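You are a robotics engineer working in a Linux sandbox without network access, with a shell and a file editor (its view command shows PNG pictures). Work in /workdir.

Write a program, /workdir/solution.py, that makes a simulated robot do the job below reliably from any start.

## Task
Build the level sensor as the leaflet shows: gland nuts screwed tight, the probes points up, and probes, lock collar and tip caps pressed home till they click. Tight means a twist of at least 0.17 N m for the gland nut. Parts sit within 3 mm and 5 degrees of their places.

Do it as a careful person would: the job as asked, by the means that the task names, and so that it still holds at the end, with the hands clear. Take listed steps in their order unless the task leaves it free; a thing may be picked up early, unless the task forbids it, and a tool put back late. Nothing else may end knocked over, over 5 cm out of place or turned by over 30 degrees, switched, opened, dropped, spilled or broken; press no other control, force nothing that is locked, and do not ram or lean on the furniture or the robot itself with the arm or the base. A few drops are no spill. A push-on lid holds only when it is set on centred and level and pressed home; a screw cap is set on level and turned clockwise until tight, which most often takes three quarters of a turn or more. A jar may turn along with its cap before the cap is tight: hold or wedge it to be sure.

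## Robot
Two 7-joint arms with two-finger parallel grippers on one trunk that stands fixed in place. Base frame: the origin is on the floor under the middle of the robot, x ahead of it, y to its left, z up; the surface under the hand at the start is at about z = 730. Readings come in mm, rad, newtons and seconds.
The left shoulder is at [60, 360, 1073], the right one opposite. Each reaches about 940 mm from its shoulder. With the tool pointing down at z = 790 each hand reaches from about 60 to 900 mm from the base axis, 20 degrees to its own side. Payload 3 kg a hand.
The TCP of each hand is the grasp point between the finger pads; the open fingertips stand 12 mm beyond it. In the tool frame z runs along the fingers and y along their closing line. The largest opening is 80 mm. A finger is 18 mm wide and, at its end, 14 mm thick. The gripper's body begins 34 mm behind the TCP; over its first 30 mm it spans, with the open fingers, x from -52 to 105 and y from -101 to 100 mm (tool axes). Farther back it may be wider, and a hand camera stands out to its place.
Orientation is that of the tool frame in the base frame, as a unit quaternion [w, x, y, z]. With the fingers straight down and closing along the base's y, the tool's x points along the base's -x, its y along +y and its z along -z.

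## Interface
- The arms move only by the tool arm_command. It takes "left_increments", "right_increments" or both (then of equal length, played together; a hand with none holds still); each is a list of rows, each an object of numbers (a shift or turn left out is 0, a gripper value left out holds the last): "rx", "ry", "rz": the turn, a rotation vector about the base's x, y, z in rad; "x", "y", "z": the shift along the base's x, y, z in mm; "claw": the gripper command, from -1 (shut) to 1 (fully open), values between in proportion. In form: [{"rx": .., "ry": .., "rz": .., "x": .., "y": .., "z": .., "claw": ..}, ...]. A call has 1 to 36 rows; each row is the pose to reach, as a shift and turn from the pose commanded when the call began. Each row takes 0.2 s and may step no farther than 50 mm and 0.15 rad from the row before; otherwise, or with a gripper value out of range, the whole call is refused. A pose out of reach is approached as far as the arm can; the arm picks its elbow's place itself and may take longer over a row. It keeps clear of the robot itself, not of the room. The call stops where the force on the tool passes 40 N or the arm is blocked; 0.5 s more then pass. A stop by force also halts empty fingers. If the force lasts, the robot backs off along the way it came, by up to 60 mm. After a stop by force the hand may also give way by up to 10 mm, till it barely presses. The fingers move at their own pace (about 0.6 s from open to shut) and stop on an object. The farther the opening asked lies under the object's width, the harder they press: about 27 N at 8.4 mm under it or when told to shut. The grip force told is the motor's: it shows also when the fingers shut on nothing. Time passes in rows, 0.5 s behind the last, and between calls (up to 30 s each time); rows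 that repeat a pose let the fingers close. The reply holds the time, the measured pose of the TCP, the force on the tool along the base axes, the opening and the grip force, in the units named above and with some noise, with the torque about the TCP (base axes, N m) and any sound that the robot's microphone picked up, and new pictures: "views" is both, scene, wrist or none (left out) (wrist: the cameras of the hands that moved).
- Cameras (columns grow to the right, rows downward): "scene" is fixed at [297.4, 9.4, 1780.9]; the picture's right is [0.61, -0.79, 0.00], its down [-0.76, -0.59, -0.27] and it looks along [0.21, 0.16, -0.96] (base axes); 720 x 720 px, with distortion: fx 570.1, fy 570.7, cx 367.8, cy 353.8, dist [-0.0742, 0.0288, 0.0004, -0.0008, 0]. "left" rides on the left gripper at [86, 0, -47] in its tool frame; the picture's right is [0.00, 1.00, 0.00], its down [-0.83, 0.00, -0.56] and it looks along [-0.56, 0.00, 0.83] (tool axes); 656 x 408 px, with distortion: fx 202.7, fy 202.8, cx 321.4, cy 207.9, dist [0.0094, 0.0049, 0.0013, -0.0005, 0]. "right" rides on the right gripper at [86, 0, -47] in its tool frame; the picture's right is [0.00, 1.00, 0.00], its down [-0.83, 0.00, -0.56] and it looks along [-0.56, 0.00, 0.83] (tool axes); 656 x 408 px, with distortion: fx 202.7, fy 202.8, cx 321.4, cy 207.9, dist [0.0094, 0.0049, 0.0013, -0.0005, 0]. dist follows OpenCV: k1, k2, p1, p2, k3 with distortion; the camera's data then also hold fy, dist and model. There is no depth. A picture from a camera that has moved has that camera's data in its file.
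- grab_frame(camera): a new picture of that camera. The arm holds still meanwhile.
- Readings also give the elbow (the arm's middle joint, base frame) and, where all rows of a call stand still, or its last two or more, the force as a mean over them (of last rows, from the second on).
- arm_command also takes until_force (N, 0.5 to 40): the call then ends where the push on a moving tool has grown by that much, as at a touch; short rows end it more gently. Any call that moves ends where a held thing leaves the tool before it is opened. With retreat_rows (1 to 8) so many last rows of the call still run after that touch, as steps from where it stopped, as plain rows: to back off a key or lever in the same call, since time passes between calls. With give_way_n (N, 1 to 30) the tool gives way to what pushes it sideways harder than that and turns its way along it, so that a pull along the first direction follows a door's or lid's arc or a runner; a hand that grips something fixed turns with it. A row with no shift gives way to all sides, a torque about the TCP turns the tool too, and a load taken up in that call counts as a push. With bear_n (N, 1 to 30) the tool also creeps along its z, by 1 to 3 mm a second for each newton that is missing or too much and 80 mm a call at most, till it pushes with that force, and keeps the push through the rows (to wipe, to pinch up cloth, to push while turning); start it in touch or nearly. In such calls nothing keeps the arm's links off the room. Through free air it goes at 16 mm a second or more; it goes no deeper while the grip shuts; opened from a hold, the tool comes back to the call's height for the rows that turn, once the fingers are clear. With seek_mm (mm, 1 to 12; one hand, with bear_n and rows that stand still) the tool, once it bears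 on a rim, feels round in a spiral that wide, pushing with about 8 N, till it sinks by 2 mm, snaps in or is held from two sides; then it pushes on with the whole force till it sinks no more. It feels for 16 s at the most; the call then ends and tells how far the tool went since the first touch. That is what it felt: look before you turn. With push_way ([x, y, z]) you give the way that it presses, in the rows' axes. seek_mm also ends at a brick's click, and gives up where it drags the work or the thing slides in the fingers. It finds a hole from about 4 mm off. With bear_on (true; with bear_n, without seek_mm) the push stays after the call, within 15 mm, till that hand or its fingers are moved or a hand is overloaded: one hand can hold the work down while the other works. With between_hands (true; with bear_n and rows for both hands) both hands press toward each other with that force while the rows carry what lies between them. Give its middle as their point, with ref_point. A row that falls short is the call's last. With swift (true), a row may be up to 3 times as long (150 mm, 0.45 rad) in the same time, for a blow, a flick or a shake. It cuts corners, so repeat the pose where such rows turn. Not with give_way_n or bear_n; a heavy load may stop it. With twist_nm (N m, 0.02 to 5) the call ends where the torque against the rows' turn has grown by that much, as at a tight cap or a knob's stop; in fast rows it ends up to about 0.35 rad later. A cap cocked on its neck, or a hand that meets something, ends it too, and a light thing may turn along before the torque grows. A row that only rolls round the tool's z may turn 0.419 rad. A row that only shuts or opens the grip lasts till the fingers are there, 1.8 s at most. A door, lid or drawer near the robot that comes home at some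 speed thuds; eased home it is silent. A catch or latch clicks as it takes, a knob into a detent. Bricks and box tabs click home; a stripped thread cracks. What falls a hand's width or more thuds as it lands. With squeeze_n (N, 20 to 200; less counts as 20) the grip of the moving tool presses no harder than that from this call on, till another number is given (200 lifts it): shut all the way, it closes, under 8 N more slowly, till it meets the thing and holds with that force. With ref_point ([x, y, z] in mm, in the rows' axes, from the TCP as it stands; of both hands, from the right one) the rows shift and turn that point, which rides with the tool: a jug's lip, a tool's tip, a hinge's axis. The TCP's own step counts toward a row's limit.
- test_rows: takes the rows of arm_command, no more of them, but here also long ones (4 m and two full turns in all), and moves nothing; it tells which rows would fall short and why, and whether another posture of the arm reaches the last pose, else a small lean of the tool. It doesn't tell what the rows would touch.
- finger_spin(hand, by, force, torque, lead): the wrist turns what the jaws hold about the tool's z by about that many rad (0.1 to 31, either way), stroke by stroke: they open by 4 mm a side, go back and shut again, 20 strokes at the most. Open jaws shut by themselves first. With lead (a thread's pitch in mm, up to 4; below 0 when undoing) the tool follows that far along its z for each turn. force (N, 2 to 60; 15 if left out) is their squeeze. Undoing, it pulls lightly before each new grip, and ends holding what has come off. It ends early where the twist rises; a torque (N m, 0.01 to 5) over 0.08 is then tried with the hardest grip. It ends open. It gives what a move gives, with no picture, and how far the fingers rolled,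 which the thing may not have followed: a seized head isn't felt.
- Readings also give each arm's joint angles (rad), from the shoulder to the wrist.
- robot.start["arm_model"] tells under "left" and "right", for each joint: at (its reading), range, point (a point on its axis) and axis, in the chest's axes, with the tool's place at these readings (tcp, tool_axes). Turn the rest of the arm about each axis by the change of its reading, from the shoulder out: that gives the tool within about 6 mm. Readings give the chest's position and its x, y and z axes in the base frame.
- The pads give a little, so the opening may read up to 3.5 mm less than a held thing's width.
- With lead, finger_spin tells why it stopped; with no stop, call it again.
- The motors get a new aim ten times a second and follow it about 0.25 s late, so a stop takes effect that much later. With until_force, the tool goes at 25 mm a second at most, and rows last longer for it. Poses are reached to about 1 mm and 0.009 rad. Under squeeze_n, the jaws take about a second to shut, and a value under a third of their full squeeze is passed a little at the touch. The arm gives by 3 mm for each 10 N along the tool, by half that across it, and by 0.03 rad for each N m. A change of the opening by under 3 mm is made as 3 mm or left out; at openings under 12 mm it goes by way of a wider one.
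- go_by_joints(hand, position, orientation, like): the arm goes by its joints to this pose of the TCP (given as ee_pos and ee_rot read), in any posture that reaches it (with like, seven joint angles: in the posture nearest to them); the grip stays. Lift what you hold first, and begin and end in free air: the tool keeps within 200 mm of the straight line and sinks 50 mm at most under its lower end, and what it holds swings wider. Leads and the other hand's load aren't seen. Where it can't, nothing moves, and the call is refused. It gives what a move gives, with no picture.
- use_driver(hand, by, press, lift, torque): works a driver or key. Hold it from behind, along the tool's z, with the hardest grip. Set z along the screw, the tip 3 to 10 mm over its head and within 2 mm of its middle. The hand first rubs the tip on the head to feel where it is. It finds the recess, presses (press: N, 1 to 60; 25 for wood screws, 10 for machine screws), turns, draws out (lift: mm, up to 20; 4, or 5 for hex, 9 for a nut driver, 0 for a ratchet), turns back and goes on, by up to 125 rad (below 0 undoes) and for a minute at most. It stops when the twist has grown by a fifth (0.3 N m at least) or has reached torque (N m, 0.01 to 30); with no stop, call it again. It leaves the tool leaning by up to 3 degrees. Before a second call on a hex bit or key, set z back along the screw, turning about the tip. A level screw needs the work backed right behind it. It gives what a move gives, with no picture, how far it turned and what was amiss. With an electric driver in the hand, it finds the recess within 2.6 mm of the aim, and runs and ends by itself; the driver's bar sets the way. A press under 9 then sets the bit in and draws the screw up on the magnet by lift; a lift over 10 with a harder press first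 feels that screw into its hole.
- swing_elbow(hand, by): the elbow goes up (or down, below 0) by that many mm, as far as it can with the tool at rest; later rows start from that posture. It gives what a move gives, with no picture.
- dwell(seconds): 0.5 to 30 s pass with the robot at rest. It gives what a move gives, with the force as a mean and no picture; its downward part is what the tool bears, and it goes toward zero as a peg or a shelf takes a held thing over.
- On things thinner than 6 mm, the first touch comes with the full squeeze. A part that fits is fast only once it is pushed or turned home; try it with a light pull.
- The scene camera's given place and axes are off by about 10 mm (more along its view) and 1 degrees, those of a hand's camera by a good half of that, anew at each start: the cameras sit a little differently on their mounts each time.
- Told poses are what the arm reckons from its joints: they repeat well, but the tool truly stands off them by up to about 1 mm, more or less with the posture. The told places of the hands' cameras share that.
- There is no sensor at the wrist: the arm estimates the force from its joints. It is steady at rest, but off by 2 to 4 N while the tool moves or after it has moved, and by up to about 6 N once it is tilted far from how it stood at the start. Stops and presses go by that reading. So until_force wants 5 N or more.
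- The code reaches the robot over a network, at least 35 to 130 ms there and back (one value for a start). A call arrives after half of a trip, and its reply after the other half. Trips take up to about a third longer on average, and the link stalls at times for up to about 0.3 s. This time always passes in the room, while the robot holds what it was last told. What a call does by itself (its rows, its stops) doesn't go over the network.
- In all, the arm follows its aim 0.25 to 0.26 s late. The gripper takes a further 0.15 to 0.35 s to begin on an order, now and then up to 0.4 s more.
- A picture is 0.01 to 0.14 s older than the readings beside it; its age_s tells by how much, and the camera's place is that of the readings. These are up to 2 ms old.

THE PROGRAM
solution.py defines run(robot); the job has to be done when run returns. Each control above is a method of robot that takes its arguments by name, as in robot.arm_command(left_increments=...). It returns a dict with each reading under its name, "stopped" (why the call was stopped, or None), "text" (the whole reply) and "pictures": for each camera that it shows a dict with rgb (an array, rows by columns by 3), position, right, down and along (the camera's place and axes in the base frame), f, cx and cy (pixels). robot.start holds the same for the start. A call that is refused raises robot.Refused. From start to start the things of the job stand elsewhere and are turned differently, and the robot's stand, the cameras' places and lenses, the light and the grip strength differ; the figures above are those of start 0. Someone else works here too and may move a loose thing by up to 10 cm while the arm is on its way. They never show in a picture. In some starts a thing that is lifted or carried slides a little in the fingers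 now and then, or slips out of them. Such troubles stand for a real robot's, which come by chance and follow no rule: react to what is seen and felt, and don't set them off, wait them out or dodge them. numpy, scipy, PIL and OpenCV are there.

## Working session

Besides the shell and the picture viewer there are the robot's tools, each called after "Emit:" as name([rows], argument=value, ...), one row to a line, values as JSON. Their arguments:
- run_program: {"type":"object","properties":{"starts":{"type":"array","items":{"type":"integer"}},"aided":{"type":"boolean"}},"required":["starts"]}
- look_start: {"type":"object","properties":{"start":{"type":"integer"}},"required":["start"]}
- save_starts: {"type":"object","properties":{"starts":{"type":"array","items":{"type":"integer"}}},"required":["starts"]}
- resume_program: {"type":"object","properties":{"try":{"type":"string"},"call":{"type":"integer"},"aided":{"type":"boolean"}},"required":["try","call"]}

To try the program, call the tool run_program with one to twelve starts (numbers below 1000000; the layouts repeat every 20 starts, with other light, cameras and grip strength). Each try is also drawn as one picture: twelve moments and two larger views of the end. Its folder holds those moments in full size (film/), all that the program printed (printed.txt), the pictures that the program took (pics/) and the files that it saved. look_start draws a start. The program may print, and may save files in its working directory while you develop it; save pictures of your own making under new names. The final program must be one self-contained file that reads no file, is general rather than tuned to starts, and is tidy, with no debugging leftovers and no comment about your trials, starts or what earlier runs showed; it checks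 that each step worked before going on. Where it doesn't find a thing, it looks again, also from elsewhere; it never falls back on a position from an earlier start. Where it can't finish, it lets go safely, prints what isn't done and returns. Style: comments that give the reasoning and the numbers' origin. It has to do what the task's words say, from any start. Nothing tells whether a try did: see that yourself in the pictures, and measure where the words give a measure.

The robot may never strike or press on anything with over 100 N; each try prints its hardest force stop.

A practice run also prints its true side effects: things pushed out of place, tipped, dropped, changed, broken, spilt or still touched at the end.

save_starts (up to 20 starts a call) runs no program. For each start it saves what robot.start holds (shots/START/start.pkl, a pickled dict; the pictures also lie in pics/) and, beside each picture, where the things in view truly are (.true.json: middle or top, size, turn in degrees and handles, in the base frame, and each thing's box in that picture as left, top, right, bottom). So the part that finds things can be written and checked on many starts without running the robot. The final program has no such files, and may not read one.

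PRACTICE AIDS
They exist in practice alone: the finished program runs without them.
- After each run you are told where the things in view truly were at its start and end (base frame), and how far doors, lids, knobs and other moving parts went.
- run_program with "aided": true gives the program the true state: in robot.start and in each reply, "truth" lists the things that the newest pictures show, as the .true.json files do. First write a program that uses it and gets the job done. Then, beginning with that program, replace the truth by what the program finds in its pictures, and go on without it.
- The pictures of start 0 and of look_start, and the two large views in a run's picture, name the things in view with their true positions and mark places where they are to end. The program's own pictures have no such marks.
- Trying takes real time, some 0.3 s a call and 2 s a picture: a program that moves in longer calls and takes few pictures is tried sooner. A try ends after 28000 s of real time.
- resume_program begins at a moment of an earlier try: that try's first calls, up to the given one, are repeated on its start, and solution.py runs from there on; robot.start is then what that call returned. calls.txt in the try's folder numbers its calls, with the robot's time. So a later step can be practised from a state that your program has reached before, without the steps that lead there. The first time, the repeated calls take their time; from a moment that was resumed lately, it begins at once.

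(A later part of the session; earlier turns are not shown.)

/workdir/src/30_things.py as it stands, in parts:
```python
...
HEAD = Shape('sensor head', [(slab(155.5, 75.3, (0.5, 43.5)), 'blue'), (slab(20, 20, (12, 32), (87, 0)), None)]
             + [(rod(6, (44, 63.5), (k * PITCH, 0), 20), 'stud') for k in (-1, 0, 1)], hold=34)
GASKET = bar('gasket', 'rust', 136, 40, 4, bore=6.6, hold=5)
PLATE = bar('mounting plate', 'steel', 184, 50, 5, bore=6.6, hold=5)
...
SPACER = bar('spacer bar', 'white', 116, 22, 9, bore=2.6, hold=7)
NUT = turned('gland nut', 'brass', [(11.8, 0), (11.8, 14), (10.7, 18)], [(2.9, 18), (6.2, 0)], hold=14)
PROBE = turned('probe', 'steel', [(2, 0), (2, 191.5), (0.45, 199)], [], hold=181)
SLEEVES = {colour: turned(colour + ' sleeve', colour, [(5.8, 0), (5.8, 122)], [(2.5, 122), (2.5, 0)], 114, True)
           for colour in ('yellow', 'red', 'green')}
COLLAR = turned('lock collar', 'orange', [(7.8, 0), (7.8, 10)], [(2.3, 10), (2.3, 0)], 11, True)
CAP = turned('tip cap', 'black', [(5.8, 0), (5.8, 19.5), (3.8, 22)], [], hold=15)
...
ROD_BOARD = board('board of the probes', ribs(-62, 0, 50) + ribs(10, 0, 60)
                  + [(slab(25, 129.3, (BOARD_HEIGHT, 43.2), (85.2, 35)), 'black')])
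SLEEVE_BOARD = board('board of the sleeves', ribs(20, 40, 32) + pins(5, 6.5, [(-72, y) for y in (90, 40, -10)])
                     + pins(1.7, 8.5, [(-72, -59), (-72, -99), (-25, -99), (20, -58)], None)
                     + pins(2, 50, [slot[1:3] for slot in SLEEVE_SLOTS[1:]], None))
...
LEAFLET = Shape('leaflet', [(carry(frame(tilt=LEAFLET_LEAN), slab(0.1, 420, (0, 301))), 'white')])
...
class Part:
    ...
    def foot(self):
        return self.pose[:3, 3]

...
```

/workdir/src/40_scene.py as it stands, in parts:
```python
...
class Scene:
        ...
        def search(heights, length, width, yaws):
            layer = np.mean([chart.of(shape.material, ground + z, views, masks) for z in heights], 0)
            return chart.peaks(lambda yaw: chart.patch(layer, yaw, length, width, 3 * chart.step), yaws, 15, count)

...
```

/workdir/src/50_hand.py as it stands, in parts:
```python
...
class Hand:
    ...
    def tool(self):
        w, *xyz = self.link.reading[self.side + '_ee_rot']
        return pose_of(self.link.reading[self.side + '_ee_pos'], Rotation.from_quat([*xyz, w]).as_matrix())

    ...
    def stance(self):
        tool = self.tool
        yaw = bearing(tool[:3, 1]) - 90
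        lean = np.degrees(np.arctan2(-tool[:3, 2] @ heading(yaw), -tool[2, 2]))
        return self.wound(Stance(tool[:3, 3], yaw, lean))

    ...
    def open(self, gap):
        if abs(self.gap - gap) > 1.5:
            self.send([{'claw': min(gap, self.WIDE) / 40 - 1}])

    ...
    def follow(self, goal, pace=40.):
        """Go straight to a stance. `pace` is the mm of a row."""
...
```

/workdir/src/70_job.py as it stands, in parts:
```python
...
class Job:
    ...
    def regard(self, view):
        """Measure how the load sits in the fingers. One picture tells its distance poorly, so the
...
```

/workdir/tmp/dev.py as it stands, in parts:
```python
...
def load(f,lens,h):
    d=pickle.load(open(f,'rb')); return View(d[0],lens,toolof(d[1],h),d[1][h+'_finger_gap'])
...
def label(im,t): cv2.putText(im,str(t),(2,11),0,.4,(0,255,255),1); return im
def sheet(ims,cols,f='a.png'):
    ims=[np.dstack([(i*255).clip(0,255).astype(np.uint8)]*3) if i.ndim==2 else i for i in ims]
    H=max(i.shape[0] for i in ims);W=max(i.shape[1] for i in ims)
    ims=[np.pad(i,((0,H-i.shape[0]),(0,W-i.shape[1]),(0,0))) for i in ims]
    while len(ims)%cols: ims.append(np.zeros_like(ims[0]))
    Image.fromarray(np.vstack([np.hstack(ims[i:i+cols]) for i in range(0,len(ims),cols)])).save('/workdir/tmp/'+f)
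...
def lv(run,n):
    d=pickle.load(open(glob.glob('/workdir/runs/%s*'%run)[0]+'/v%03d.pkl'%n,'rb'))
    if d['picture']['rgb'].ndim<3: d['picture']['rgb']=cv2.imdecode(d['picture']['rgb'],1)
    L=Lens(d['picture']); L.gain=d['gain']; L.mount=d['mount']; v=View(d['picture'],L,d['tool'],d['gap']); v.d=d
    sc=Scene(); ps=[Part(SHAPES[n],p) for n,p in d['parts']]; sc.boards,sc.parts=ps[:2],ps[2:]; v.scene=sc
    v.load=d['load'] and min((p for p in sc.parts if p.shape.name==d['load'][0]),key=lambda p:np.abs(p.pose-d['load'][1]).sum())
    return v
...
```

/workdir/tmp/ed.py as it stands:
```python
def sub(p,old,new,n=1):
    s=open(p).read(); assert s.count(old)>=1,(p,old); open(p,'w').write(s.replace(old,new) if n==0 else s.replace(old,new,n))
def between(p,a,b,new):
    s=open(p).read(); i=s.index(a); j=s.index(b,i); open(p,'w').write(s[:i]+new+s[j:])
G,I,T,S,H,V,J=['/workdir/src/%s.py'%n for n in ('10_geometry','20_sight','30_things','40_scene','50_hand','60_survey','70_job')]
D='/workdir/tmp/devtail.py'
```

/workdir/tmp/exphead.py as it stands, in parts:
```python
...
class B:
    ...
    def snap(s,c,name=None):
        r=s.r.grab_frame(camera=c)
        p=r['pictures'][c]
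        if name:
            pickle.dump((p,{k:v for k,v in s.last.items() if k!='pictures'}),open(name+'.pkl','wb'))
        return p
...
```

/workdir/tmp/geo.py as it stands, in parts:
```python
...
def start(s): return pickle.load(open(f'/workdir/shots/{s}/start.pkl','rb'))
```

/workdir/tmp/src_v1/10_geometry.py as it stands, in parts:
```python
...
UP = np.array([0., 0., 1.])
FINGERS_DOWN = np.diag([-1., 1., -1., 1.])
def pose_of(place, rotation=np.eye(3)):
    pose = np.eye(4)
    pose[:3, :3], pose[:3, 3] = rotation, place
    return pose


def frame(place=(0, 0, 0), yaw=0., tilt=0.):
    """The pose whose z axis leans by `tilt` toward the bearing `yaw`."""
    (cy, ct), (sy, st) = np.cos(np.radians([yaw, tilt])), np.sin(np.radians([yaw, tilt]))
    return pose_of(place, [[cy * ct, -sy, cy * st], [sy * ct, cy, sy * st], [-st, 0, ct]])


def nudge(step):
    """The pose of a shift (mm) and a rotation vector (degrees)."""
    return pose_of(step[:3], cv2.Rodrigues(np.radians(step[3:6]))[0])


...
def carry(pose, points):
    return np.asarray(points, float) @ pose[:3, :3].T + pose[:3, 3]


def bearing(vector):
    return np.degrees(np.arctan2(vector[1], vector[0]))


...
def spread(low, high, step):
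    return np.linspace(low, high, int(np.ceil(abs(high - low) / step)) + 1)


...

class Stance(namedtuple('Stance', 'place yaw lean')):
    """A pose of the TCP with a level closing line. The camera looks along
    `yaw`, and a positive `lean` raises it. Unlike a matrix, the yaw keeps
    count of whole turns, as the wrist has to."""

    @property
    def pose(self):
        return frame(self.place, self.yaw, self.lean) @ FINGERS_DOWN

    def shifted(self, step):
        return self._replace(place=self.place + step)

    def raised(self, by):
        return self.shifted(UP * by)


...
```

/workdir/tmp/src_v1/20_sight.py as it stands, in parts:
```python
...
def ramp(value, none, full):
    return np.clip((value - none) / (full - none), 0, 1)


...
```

View /workdir/tmp/a.png

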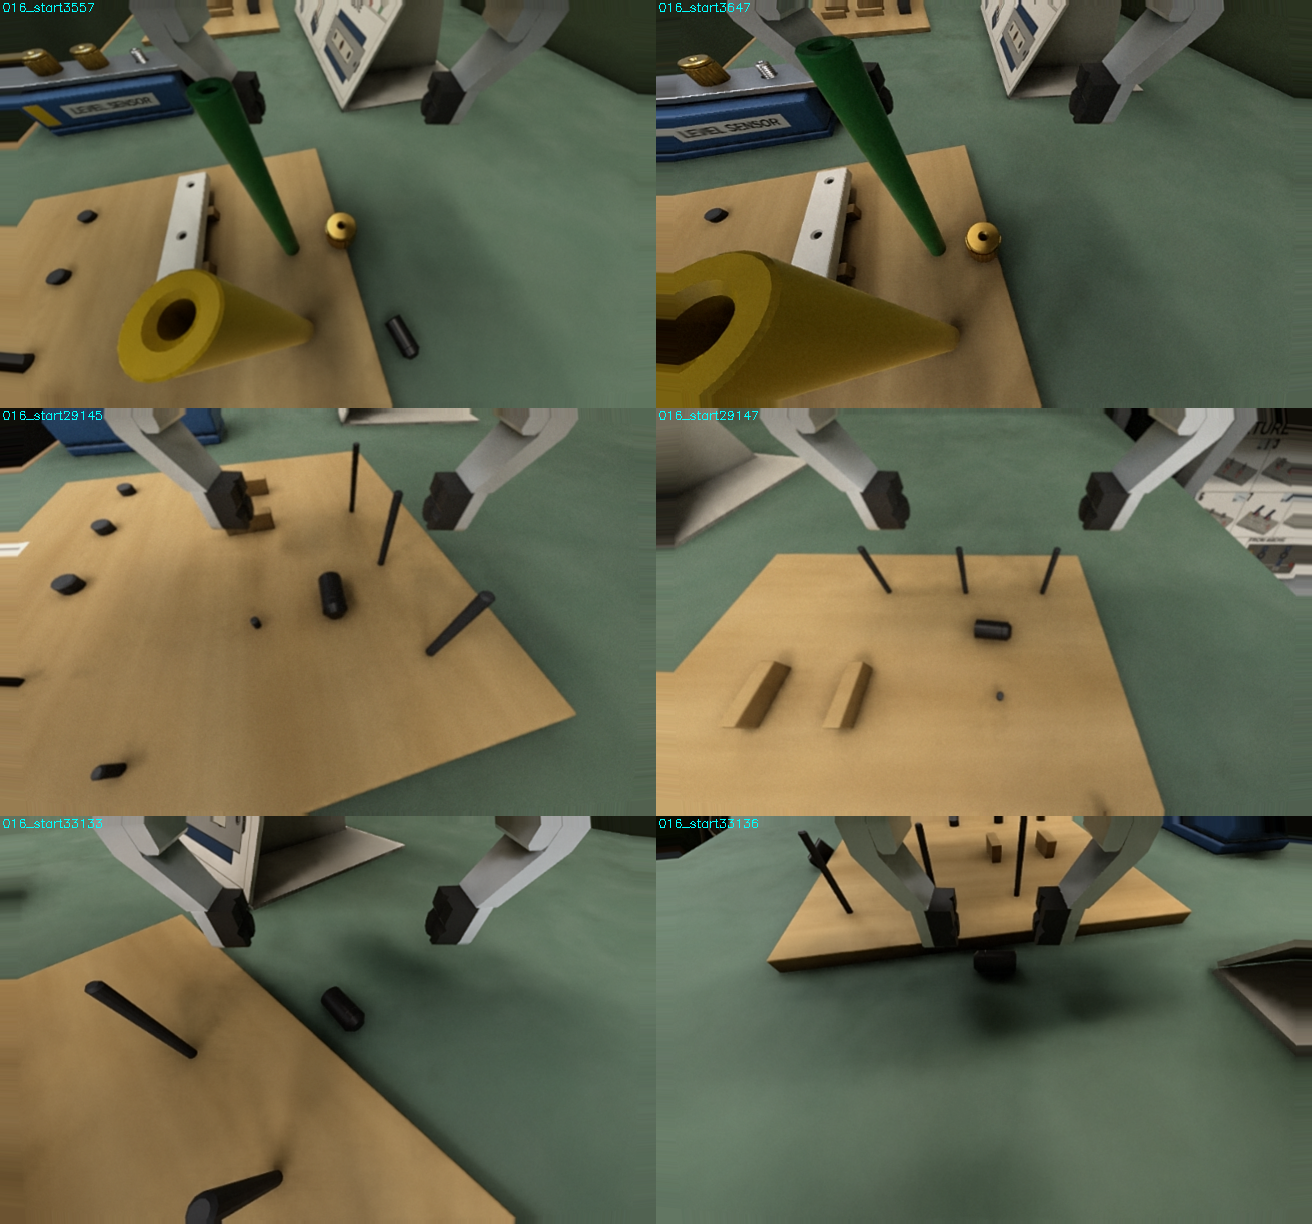

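```bash
cd /workdir; nproc; cp -r src tmp/src_v2
grep -B8 -m1 'forearm' runs/016_start24/log.txt | cut -c1-200; grep '  look\|  best\|search\|MISHAP' runs/016_start23/log.txt | awk '$1>110 && $1<200' | cut -c1-100;  grep '  look\|  best\|search\|MISHAP' runs/016_start24/log.txt | awk '$1>205 && $1<275' | cut -c1-100
```

```text
2
 729.5 #611   look v163 left [695.6 377.8 948. ] -0 -0 q [-0.8  0.6  0.9  1.8 -0.5  1.   0.3]
 732.5 #614   look v164 left [709.1 396.4 948.2] -75 -0 q [-0.9  0.7  1.   1.8 -0.7  1.1 -0.9]
 735.7 #617   look v165 left [732.5 387.7 948. ] -150 -0 q [-0.9  0.9  1.2  1.6 -0.9  1.2 -2.2]
 744.9 #623   look v166 right [ 695.1 -320.4  947.9] 0 0 q [-2.  -1.3  1.6  1.8  1.3  1.5 -0.6]
 747.9 #626   look v167 right [ 709.5 -339.8  948.6] 75 -0 q [-2.1 -1.2  1.7  1.7  1.2  1.4 -1.9]
 750.8 #629   look v168 right [ 732.1 -329.8  947.7] 150 0 q [-2.1 -1.1  1.8  1.6  1.1  1.3 -3.1]
 758.0 #634   look v169 left [454.4 610.1 948.6] 0 0 q [-2.2  0.9  1.7  2.4 -1.   1.2  0.2]
 761.0 #637   look v170 left [470.7 590.8 947.7] 75 0 q [-2.1  0.6  1.6  2.4 -0.8  1.   1.4]
 761.0 #639     arm_command  [478.6, 588.3, 948.4] [-0.8, 0.4, 1.7] 79.5 stopped in row 18 (left hand): the arm was blocked (forearm on something outside); the commanded pose is now the measured one  
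 115.2 #98 MISHAP in offer the gasket slipped out of the fingers
 117.9 #102   look v024 left [490.9 102.8 848.5] -15 -0 q [ 0.8  0.3 -0.2  2.4  0.1  0.5  0.2]
 120.7 #105   look v025 left [466.5  82.8 847.8] -90 -0 q [ 0.6  0.2  0.   2.4 -0.   0.5 -1. ]
 120.7 #105   search
 124.0 #108   look v026 left [ 390.9  469.3 1110.5] -0 0 q [ 0.  -0.7 -0.3  2.6 -0.2  1.2 -0.2]
 126.5 #111   look v027 right [ 390.6  -81.  1109.9] 0 -0 q [ 0.5 -0.4  0.2  2.4  0.1  1.2  0.6]
 132.0 #116   look v028 left [397.1 108.2 957.6] -0 0 q [ 0.3 -0.2  0.3  2.6  0.1  0.7  0.6]
 134.9 #119   look v029 left [448.3 176.5 957.7] -75 0 q [ 0.4 -0.2  0.1  2.6  0.   0.7 -0.9]
 137.8 #122   look v030 left [527.4 143.4 957.4] -150 -0 q [ 0.4  0.1  0.   2.3  0.   0.8 -2.2]
 137.8 #122   best 0.11 sensor head [459.1  79.  750.7] t19 err [-16.9 -30.  -11.3] truetilt 0
 137.8 #122   best 0.06 sensor head [427.6  94.5 729.3] t19 err [-48.4 -14.5 -32.7] truetilt 0
 137.8 #122   best 0.05 sensor head [442.7  74.7 765.6] t24 err [-33.3 -34.3   3.6] truetilt 0
 139.3 #125   look v031 left [539.9 210.3 958.5] -150 0 q [ 0.3  0.  -0.   2.4  0.   0.8 -2.3]
 142.2 #128   look v032 left [462.2 242.5 957.2] -75 -0 q [ 0.3 -0.2  0.   2.6  0.   0.7 -1. ]
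 145.1 #131   look v033 left [410.2 174.5 958.1] 0 0 q [ 0.3 -0.3  0.2  2.7  0.1  0.7  0.4]
 145.1 #131   best 0.07 sensor head [425.3  87.6 746. ] t26 err [-50.7 -21.4 -16. ] truetilt 0
 145.1 #131   best 0.08 sensor head [452.5  74.6 762.4] t23 err [-23.5 -34.4   0.4] truetilt 0
 145.1 #131   best 0.06 sensor head [417.5  91.1 742.1] t15 err [-58.5 -17.9 -19.9] truetilt 0
 151.1 #136   look v034 right [410.1 -68.1 957.7] 0 0 q [ 0.5 -0.1  0.2  2.5  0.   0.7  0.7]
 153.9 #139   look v035 right [ 461.8 -135.7  958.2] 75 -0 q [ 0.5 -0.1  0.   2.5  0.   0.7 -0.8]
 157.1 #142   look v036 right [ 540.5 -101.6  957.3] 150 -0 q [ 0.4  0.1  0.1  2.2 -0.   0.8 -2.1]
 157.1 #142   best 0.58 sensor head [466.4 109.6 751.2] t1 err [ -9.6   0.6 -10.8] truetilt 0
 157.1 #142   best 0.58 sensor head [466.4 109.6 751.2] t1 err [ -9.6   0.6 -10.8] truetilt 0
 157.1 #142   best 0.11 sensor head [426.3 102.9 743.8] t12 err [-49.7  -6.1 -18.2] truetilt 0
 157.1 #142 MISHAP in build_in the sensor head was not where it had been
 159.6 #145   look v037 right [444.7 121.7 848.1] 150 0 q [ 0.8  0.5  0.1  2.  -0.1  0.7 -1.6]
 162.5 #148   look v038 right [473.4 133.4 849.3] 75 0 q [ 1.   0.6 -0.1  1.8  0.1  0.7 -0.5]
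 162.5 #148   search
 165.7 #151   look v039 right [ 352.8 -147.3 1109.8] -0 -0 q [ 0.9 -0.6 -0.2  2.6 -0.1  1.2  0.8]
 167.5 #154   look v040 left [ 352.6  403.2 1109.9] -0 -0 q [-0.  -0.9 -0.1  2.7 -0.1  1.3 -0.1]
 172.9 #159   look v041 left [451.1  78.4 948. ] 0 -0 q [ 0.2 -0.   0.4  2.4  0.   0.7  0.6]
 176.0 #162   look v042 left [466.8  98.  948.1] -75 0 q [ 0.2 -0.   0.4  2.4  0.   0.7 -0.7]
 178.9 #165   look v043 left [488.7  88.  948.1] -150 0 q [ 0.2  0.1  0.4  2.4 -0.   0.7 -2. ]
 178.9 #165   best 0.05 gasket [441.4 162.6 718.7] t5 err [-30.6  32.6 -67.3] truetilt 31
 178.9 #165   best 0.06 gasket [412.5 161.6 726.5] t8 err [-59.5  31.6 -59.5] truetilt 31
 178.9 #165   best 0.06 gasket [412.5 161.6 726.3] t8 err [-59.5  31.6 -59.7] truetilt 31
 180.7 #168   look v044 left [497.5 185.6 947.6] -150 -1 q [ 0.1 -0.   0.3  2.5  0.   0.7 -2.2]
 183.6 #171   look v045 left [474.5 194.3 948.6] -75 0 q [ 0.  -0.1  0.4  2.5  0.1  0.7 -1. ]
 186.6 #174   look v046 left [460.3 174.9 948.3] -0 0 q [-0.  -0.1  0.5  2.6  0.1  0.7  0.4]
 192.7 #179   look v047 right [459.8 -67.9 947.9] -0 0 q [ 1.1  0.  -0.4  2.4  0.   0.7  0.6]
 195.8 #182   look v048 right [474.8 -86.2 948.3] 75 -0 q [ 1.   0.  -0.4  2.4  0.   0.7 -0.7]
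 198.8 #185   look v049 right [497.6 -77.9 948.2] 150 0 q [ 0.9  0.1 -0.3  2.3  0.   0.7 -2.1]
 205.6 #184   look v044 left [461.4  45.1 831.1] 0 -7 q [ 1.4  0.4 -0.7  2.4  0.5  0.4  0.4]
 205.6 #184   search
 207.2 #186 MISHAP in search the gasket slipped out of the fingers
 209.8 #190   look v045 left [486.6 124.5 848.6] -0 -0 q [ 1.3  0.3 -0.8  2.4  0.5  0.5  0.2]
 212.8 #193   look v046 left [468.7 100.8 848.3] -75 0 q [ 1.1  0.3 -0.5  2.4  0.3  0.5 -0.9]
 212.8 #193   search
 216.0 #196   look v047 left [ 352.1  402.2 1109.9] -0 -0 q [ 0.5 -1.  -0.5  2.7 -0.4  1.4  0.2]
 218.2 #199   look v048 right [ 352.7 -146.8 1109.8] 0 0 q [ 0.5 -0.6  0.2  2.6  0.1  1.2  0.5]
 223.1 #204   look v049 left [391.6 125.  957.5] 0 0 q [ 0.8 -0.3 -0.2  2.7 -0.1  0.7  0.7]
 226.3 #207   look v050 left [444.2 192.1 958.2] -75 -0 q [ 0.9 -0.2 -0.5  2.6 -0.2  0.7 -0.8]
 229.5 #210   look v051 left [521.8 159.5 957.5] -150 -0 q [ 1.   0.  -0.6  2.4  0.   0.8 -2.2]
 229.5 #210   best 0.76 sensor head [459.7 109.8 750.8] t0 err [  8.7  -1.2 -11.2] truetilt 0
 229.5 #210   best 0.76 sensor head [459.7 109.8 750.8] t0 err [  8.7  -1.2 -11.2] truetilt 0
 229.5 #210   best 0.76 sensor head [459.7 109.8 750.8] t0 err [  8.7  -1.2 -11.2] truetilt 0
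 229.5 #210 MISHAP in build_in the sensor head was not where it had been
 231.6 #213   look v052 left [437.7  97.6 848.5] -150 0 q [ 1.2  0.2 -0.5  2.5  0.2  0.4 -2.2]
 234.6 #216   look v053 left [466.4  85.9 848.4] -75 0 q [ 1.3  0.3 -0.7  2.4  0.4  0.5 -1. ]
 234.6 #216   search
 237.9 #219   look v054 left [ 424.9  376.3 1109.9] 0 -0 q [ 0.8 -0.8 -0.7  2.5 -0.5  1.3  0.4]
 240.1 #222   look v055 right [ 425.1 -173.6 1109.9] 0 0 q [ 0.4 -0.5  0.   2.4  0.   1.2  0.5]
 246.1 #227   look v056 right [462.5 -24.4 948. ] 90 0 q [ 0.6  0.1  0.1  2.3 -0.   0.8 -0.9]
 249.1 #230   look v057 right [481.8  39.2 948.6] 165 -0 q [ 0.5  0.3  0.2  2.1 -0.1  0.8 -2.1]
 252.3 #233   look v058 right [473.   62.7 947.5] 240 0 q [ 0.5  0.3  0.4  2.  -0.1  0.8 -3.3]
 252.3 #233   best 0.19 gasket [479.3  72.9 734.1] t2 err [  0.3  11.9 -15.9] truetilt 104
 252.3 #233   best 0.19 gasket [479.6  72.8 734.1] t2 err [  0.6  11.8 -15.9] truetilt 104
 252.3 #233   best 0.19 gasket [479.2  72.9 734.1] t2 err [  0.2  11.9 -15.9] truetilt 104
 263.3 #238   look v059 left [454.8 145.1 947.9] -0 0 q [ 1.2 -0.1 -0.7  2.5 -0.1  0.7  0.6]
 266.3 #241   look v060 left [470.4 164.  948.2] -75 0 q [ 1.4 -0.1 -0.9  2.5 -0.2  0.7 -0.7]
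 269.5 #244   look v061 left [491.9 154.7 948.4] -150 -0 q [ 1.5 -0.  -1.1  2.4 -0.1  0.7 -2.1]
```

```bash
cd /workdir; cat > tmp/t21.py <<'E'
exec(open('/workdir/tmp/dev.py').read())
import re
st=pickle.load(open('/workdir/shots/0/start.pkl','rb'))
def elbow(side,q):
    m=st['arm_model'][side]; js=m['joints'] if 'joints' in m else m
    M=np.eye(4)
    for j,a in zip(js[:3],q):
        p=np.array(j['point']);R=Rotation.from_rotvec(np.array(j['axis'])*(a-j['at'])).as_matrix()
        M=M@pose_of(p-R@p,R)
    return carry(M,js[3]['point'])+st['chest position']
print(st['arm_model']['left'].keys())
rows=[]
for f in sorted(glob.glob('/workdir/runs/016_*/log.txt')):
    r=[]
    for l in open(f):
        m=re.search(r'look v(\d+) (\w+) \[(.*?)\] (\S+) (\S+) q \[(.*)\]',l)
        if m:
            q=np.array(m[6].split(),float); e=elbow(m[2],q); r.append((m[2]=='left',int(m[1]),*e,*np.array(m[3].split(),float)))
    r=np.array(r); L=r[r[:,0]==1]; R=r[r[:,0]==0]
    print(f[-15:-8],'L ymax',L[L[:,3].argmax(),1:].round(),'zmin',L[:,4].min().round(),'R ymin',R[R[:,3].argmin(),1:].round(),'zmin',R[:,4].min().round())
E
python tmp/t21.py; python - <<'E'
exec(open('/workdir/tmp/dev.py').read())
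for s in (23,24,25,29,30,31,32,33,35,36,38,39):
    f='/workdir/runs/016_start%d/state00.pkl'%s
    class U(pickle.Unpickler):
        def persistent_load(s,i): return ([HEAD, GASKET, PLATE, SPACER, NUT, PROBE, COLLAR, CAP, LEAFLET, ROD_BOARD, SLEEVE_BOARD, *SLEEVES.values()]+[Part, Scene, Tabletop, Chart, Seat])[i]
    st=U(open(f,'rb')).load(); sc=st['scene']
    print(s,sc['table'].ravel().round(),[ (b.foot[:2].round(),round(bearing(b.pose[:,0]))) for b in sc['boards']],'leaf',sc['parts'][0].foot[:2].round(),round(bearing(sc['parts'][0].pose[:,0])),'head',st['head'].foot[:2].round())
E
```

```text
dict_keys(['at', 'range', 'point', 'axis', 'slides', 'tcp', 'tool_axes'])
23 [ 360. -440. 1145.  790.] [(array([555., 465.]), 0), (array([ 548., -155.]), 3)] leaf [797. 218.] 1 head [466. 109.]
24 [ 355. -490. 1140.  740.] [(array([554., 416.]), 0), (array([ 555., -205.]), 0)] leaf [802.  22.] -3 head [462. 124.]
25 [ 405. -345. 1195.  890.] [(array([605., 564.]), 0), (array([604., -55.]), 0)] leaf [804. 139.] 0 head [512. 139.]
29 [ 305. -340. 1095.  895.] [(array([497., 565.]), -1), (array([505., -54.]), 0)] leaf [690. 388.] -10 head [422. 196.]
30 [ 305. -340. 1085.  885.] [(array([511., 565.]), 0), (array([504., -55.]), 1)] leaf [760. 245.] 1 head [419. 195.]
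31 [ 355. -390. 1145.  845.] [(array([555., 516.]), 0), (array([ 555., -105.]), 0)] leaf [814. 188.] -10 head [461. 166.]
32 [ 305. -290. 1095.  940.] [(array([504., 616.]), 0), (array([505.,  -5.]), 0)] leaf [754. 406.] 3 head [ 420. -206.]
33 [ 255. -390. 1045.  840.] [(array([455., 515.]), 0), (array([ 454., -105.]), 0)] leaf [638. 215.] -3 head [420. 169.]
35 [ 410. -445. 1195.  790.] [(array([605., 464.]), 0), (array([ 605., -156.]), 0)] leaf [788. 246.] 1 head [516. 121.]
36 [ 410. -390. 1195.  840.] [(array([605., 515.]), 0), (array([ 606., -105.]), 0)] leaf [845. 314.] -8 head [516. 120.]
38 [ 410. -390. 1195.  840.] [(array([605., 515.]), 0), (array([ 605., -105.]), 0)] leaf [827. 185.] 7 head [516. 121.]
39 [ 360. -290. 1145.  940.] [(array([547., 619.]), -5), (array([555.,  -5.]), 0)] leaf [788. 234.] -4 head [466. 190.]Traceback (most recent call last):
  File "/workdir/tmp/t21.py", line 18, in <module>
    q=np.array(m[6].split(),float); e=elbow(m[2],q); r.append((m[2]=='left',int(m[1]),*e,*np.array(m[3].split(),float)))
                                      ~~~~~^^^^^^^^
  File "/workdir/tmp/t21.py", line 7, in elbow
    for j,a in zip(js[:3],q):
                   ~~^^^^
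KeyError: slice(None, 3, None)
```

```bash
cd /workdir; python - <<'E'
s=open('tmp/t21.py').read()
s=s.replace("js=m['joints'] if 'joints' in m else m","js=[dict(at=a,point=p,axis=x) for a,p,x in zip(m['at'],m['point'],m['axis'])]")
open('tmp/t21.py','w').write(s)
E
python tmp/t21.py
```

```text
dict_keys(['at', 'range', 'point', 'axis', 'slides', 'tcp', 'tool_axes'])
start23 L ymax [ 110.   74.  662. 1198.  497.  428.  948.] zmin 1167.0 R ymin [  67.  301. -503. 1240.  737. -319.  948.] zmin 1139.0
start24 L ymax [ 206.    9.  609. 1278.  455.  610.  948.] zmin 1175.0 R ymin [  48.  -46. -399. 1379.  353. -147. 1110.] zmin 1124.0
start25 L ymax [ 108.  199.  584. 1266.  666.  642.  959.] zmin 1266.0 R ymin [   2.  -26. -361. 1388.  399. -130. 1110.] zmin 1054.0
start29 L ymax [  97.  110.  605. 1283.  560.  642.  959.] zmin 1283.0 R ymin [ 155.  271. -468. 1298.  534. -265.  768.] zmin 1116.0
start30 L ymax [ 102.  136.  552. 1326.  583.  529.  958.] zmin 1218.0 R ymin [ 171.  248. -493. 1305.  450. -248.  771.] zmin 1121.0
start31 L ymax [ 148.  110.  524. 1351.  458.  177.  993.] zmin 1264.0 R ymin [   2.  -25. -353. 1388.  400. -130. 1110.] zmin 1124.0
start32 L ymax [  45.  122.  651. 1207.  386.  314.  820.] zmin 1157.0 R ymin [   2.  -20. -376. 1389.  400. -131. 1110.] zmin 1132.0
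start33 L ymax [  49.  -69.  434. 1364.  400.  420. 1110.] zmin 1334.0 R ymin [   2.  -26. -361. 1388.  400. -130. 1109.] zmin 1069.0
start35 L ymax [   9.  200.  390. 1367.  592.  533.  937.] zmin 1287.0 R ymin [  31.  -41. -406. 1380.  353. -147. 1110.] zmin 1205.0
start36 L ymax [  18.  280.  398. 1312.  543.  515.  782.] zmin 1287.0 R ymin [   2.  -22. -368. 1389.  400. -130. 1110.] zmin 1149.0
start38 L ymax [ 111.   49.  601. 1293.  465.  374.  979.] zmin 1220.0 R ymin [ 155.  -51. -377. 1379.  375. -173. 1110.] zmin 1117.0
start39 L ymax [ 218.   71.  672. 1168.  540.  602.  979.] zmin 1160.0 R ymin [   2.  -16. -383. 1390.  400. -131. 1110.] zmin 1131.0
```

```bash
cd /workdir; cat > tmp/e1.py <<'E'
exec(open('/workdir/tmp/ed.py').read())
between(G,'def frame(','def nudge(','''def frame(place=(0, 0, 0), yaw=0., tilt=0., roll=0.):
    """The pose whose z axis leans by `tilt` toward the bearing `yaw`, and whose y axis rises by `roll`."""
    (cy, ct, cr), (sy, st, sr) = np.cos(np.radians([yaw, tilt, roll])), np.sin(np.radians([yaw, tilt, roll]))
    return pose_of(place, [[cy * ct - sy * sr * st, -sy * cr, cy * st + sy * sr * ct],
                           [sy * ct + cy * sr * st, cy * cr, sy * st - cy * sr * ct], [-cr * st, sr, cr * ct]])


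''')
s=open(G).read(); i=s.index('class Stance(')
open(G,'w').write(s[:i]+'''class Stance(namedtuple('Stance', 'place yaw lean roll', defaults=(0., 0.))):
    """A pose of the TCP. The camera looks along `yaw`, a positive `lean` raises it, and `roll` is the
    slope of the closing line. Unlike a matrix, the yaw keeps count of whole turns, as the wrist has to."""

    @staticmethod
    def of(tool):
        return Stance(tool[:3, 3], bearing(tool[:3, 1]) - 90,
                      *np.degrees([np.arctan2(tool[2, 0], -tool[2, 2]), np.arcsin(np.clip(tool[2, 1], -1, 1))]))

    @property
    def pose(self):
        return frame(*self) @ FINGERS_DOWN

    def shifted(self, step):
        return self._replace(place=self.place + step)

    def raised(self, by):
        return self.shifted(UP * by)


def path_through(stances, shift, turn):
    """The way through these stances in even steps of at most `shift` and `turn`, without its start."""
    table = np.array([[*stance.place, *stance[1:]] for stance in stances])
    shifts, turns = np.linalg.norm(np.diff(table, axis=0).reshape(-1, 2, 3), axis=2).T
    ends = np.cumsum([0, *np.maximum(shifts / shift, turns / turn) + 1e-9])
    steps = np.array([np.interp(spread(0, ends[-1], 1)[1:], ends, column) for column in table.T]).T
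    return [Stance(step[:3], *step[3:]) for step in steps]


''')
E
python tmp/e1.py; cat > tmp/t22.py <<'E'
exec(open('/workdir/tmp/dev.py').read())
s=Stance(np.array([1,2,3.]),40,100,-20); print(Stance.of(s.pose), np.abs(frame((0,0,0),40,100,-20)-frame(yaw=40)@nudge(np.array([0,0,0,-20.,0,0]))@frame(tilt=100)).max())
ims=[]
K=cv2.getStructuringElement(cv2.MORPH_ELLIPSE,(9,9))
for run,n in (('016_start25',118),('016_start25',119),('016_start25',120),('016_start38',71),('016_start38',72),('016_start38',73)):
    v=lv(run,n); b=cv2.GaussianBlur(v.rgb[...,2],(0,0),0.6); th=cv2.morphologyEx(b,cv2.MORPH_TOPHAT,K)
    ims.append(label(np.ascontiguousarray(np.dstack([ramp(th,6,25)*255,ramp(th,6,25)*ramp(v.blue,-0.42,-0.3)*255,v.rgb[...,1]*.5]).astype(np.uint8)[::-1,::-1]),run+str(n)))
sheet(ims,2)
E
python tmp/t22.py
```

```text
Stance(place=array([1., 2., 3.]), yaw=np.float64(40.0), lean=np.float64(100.0), roll=np.float64(-20.0)) 0.0
```

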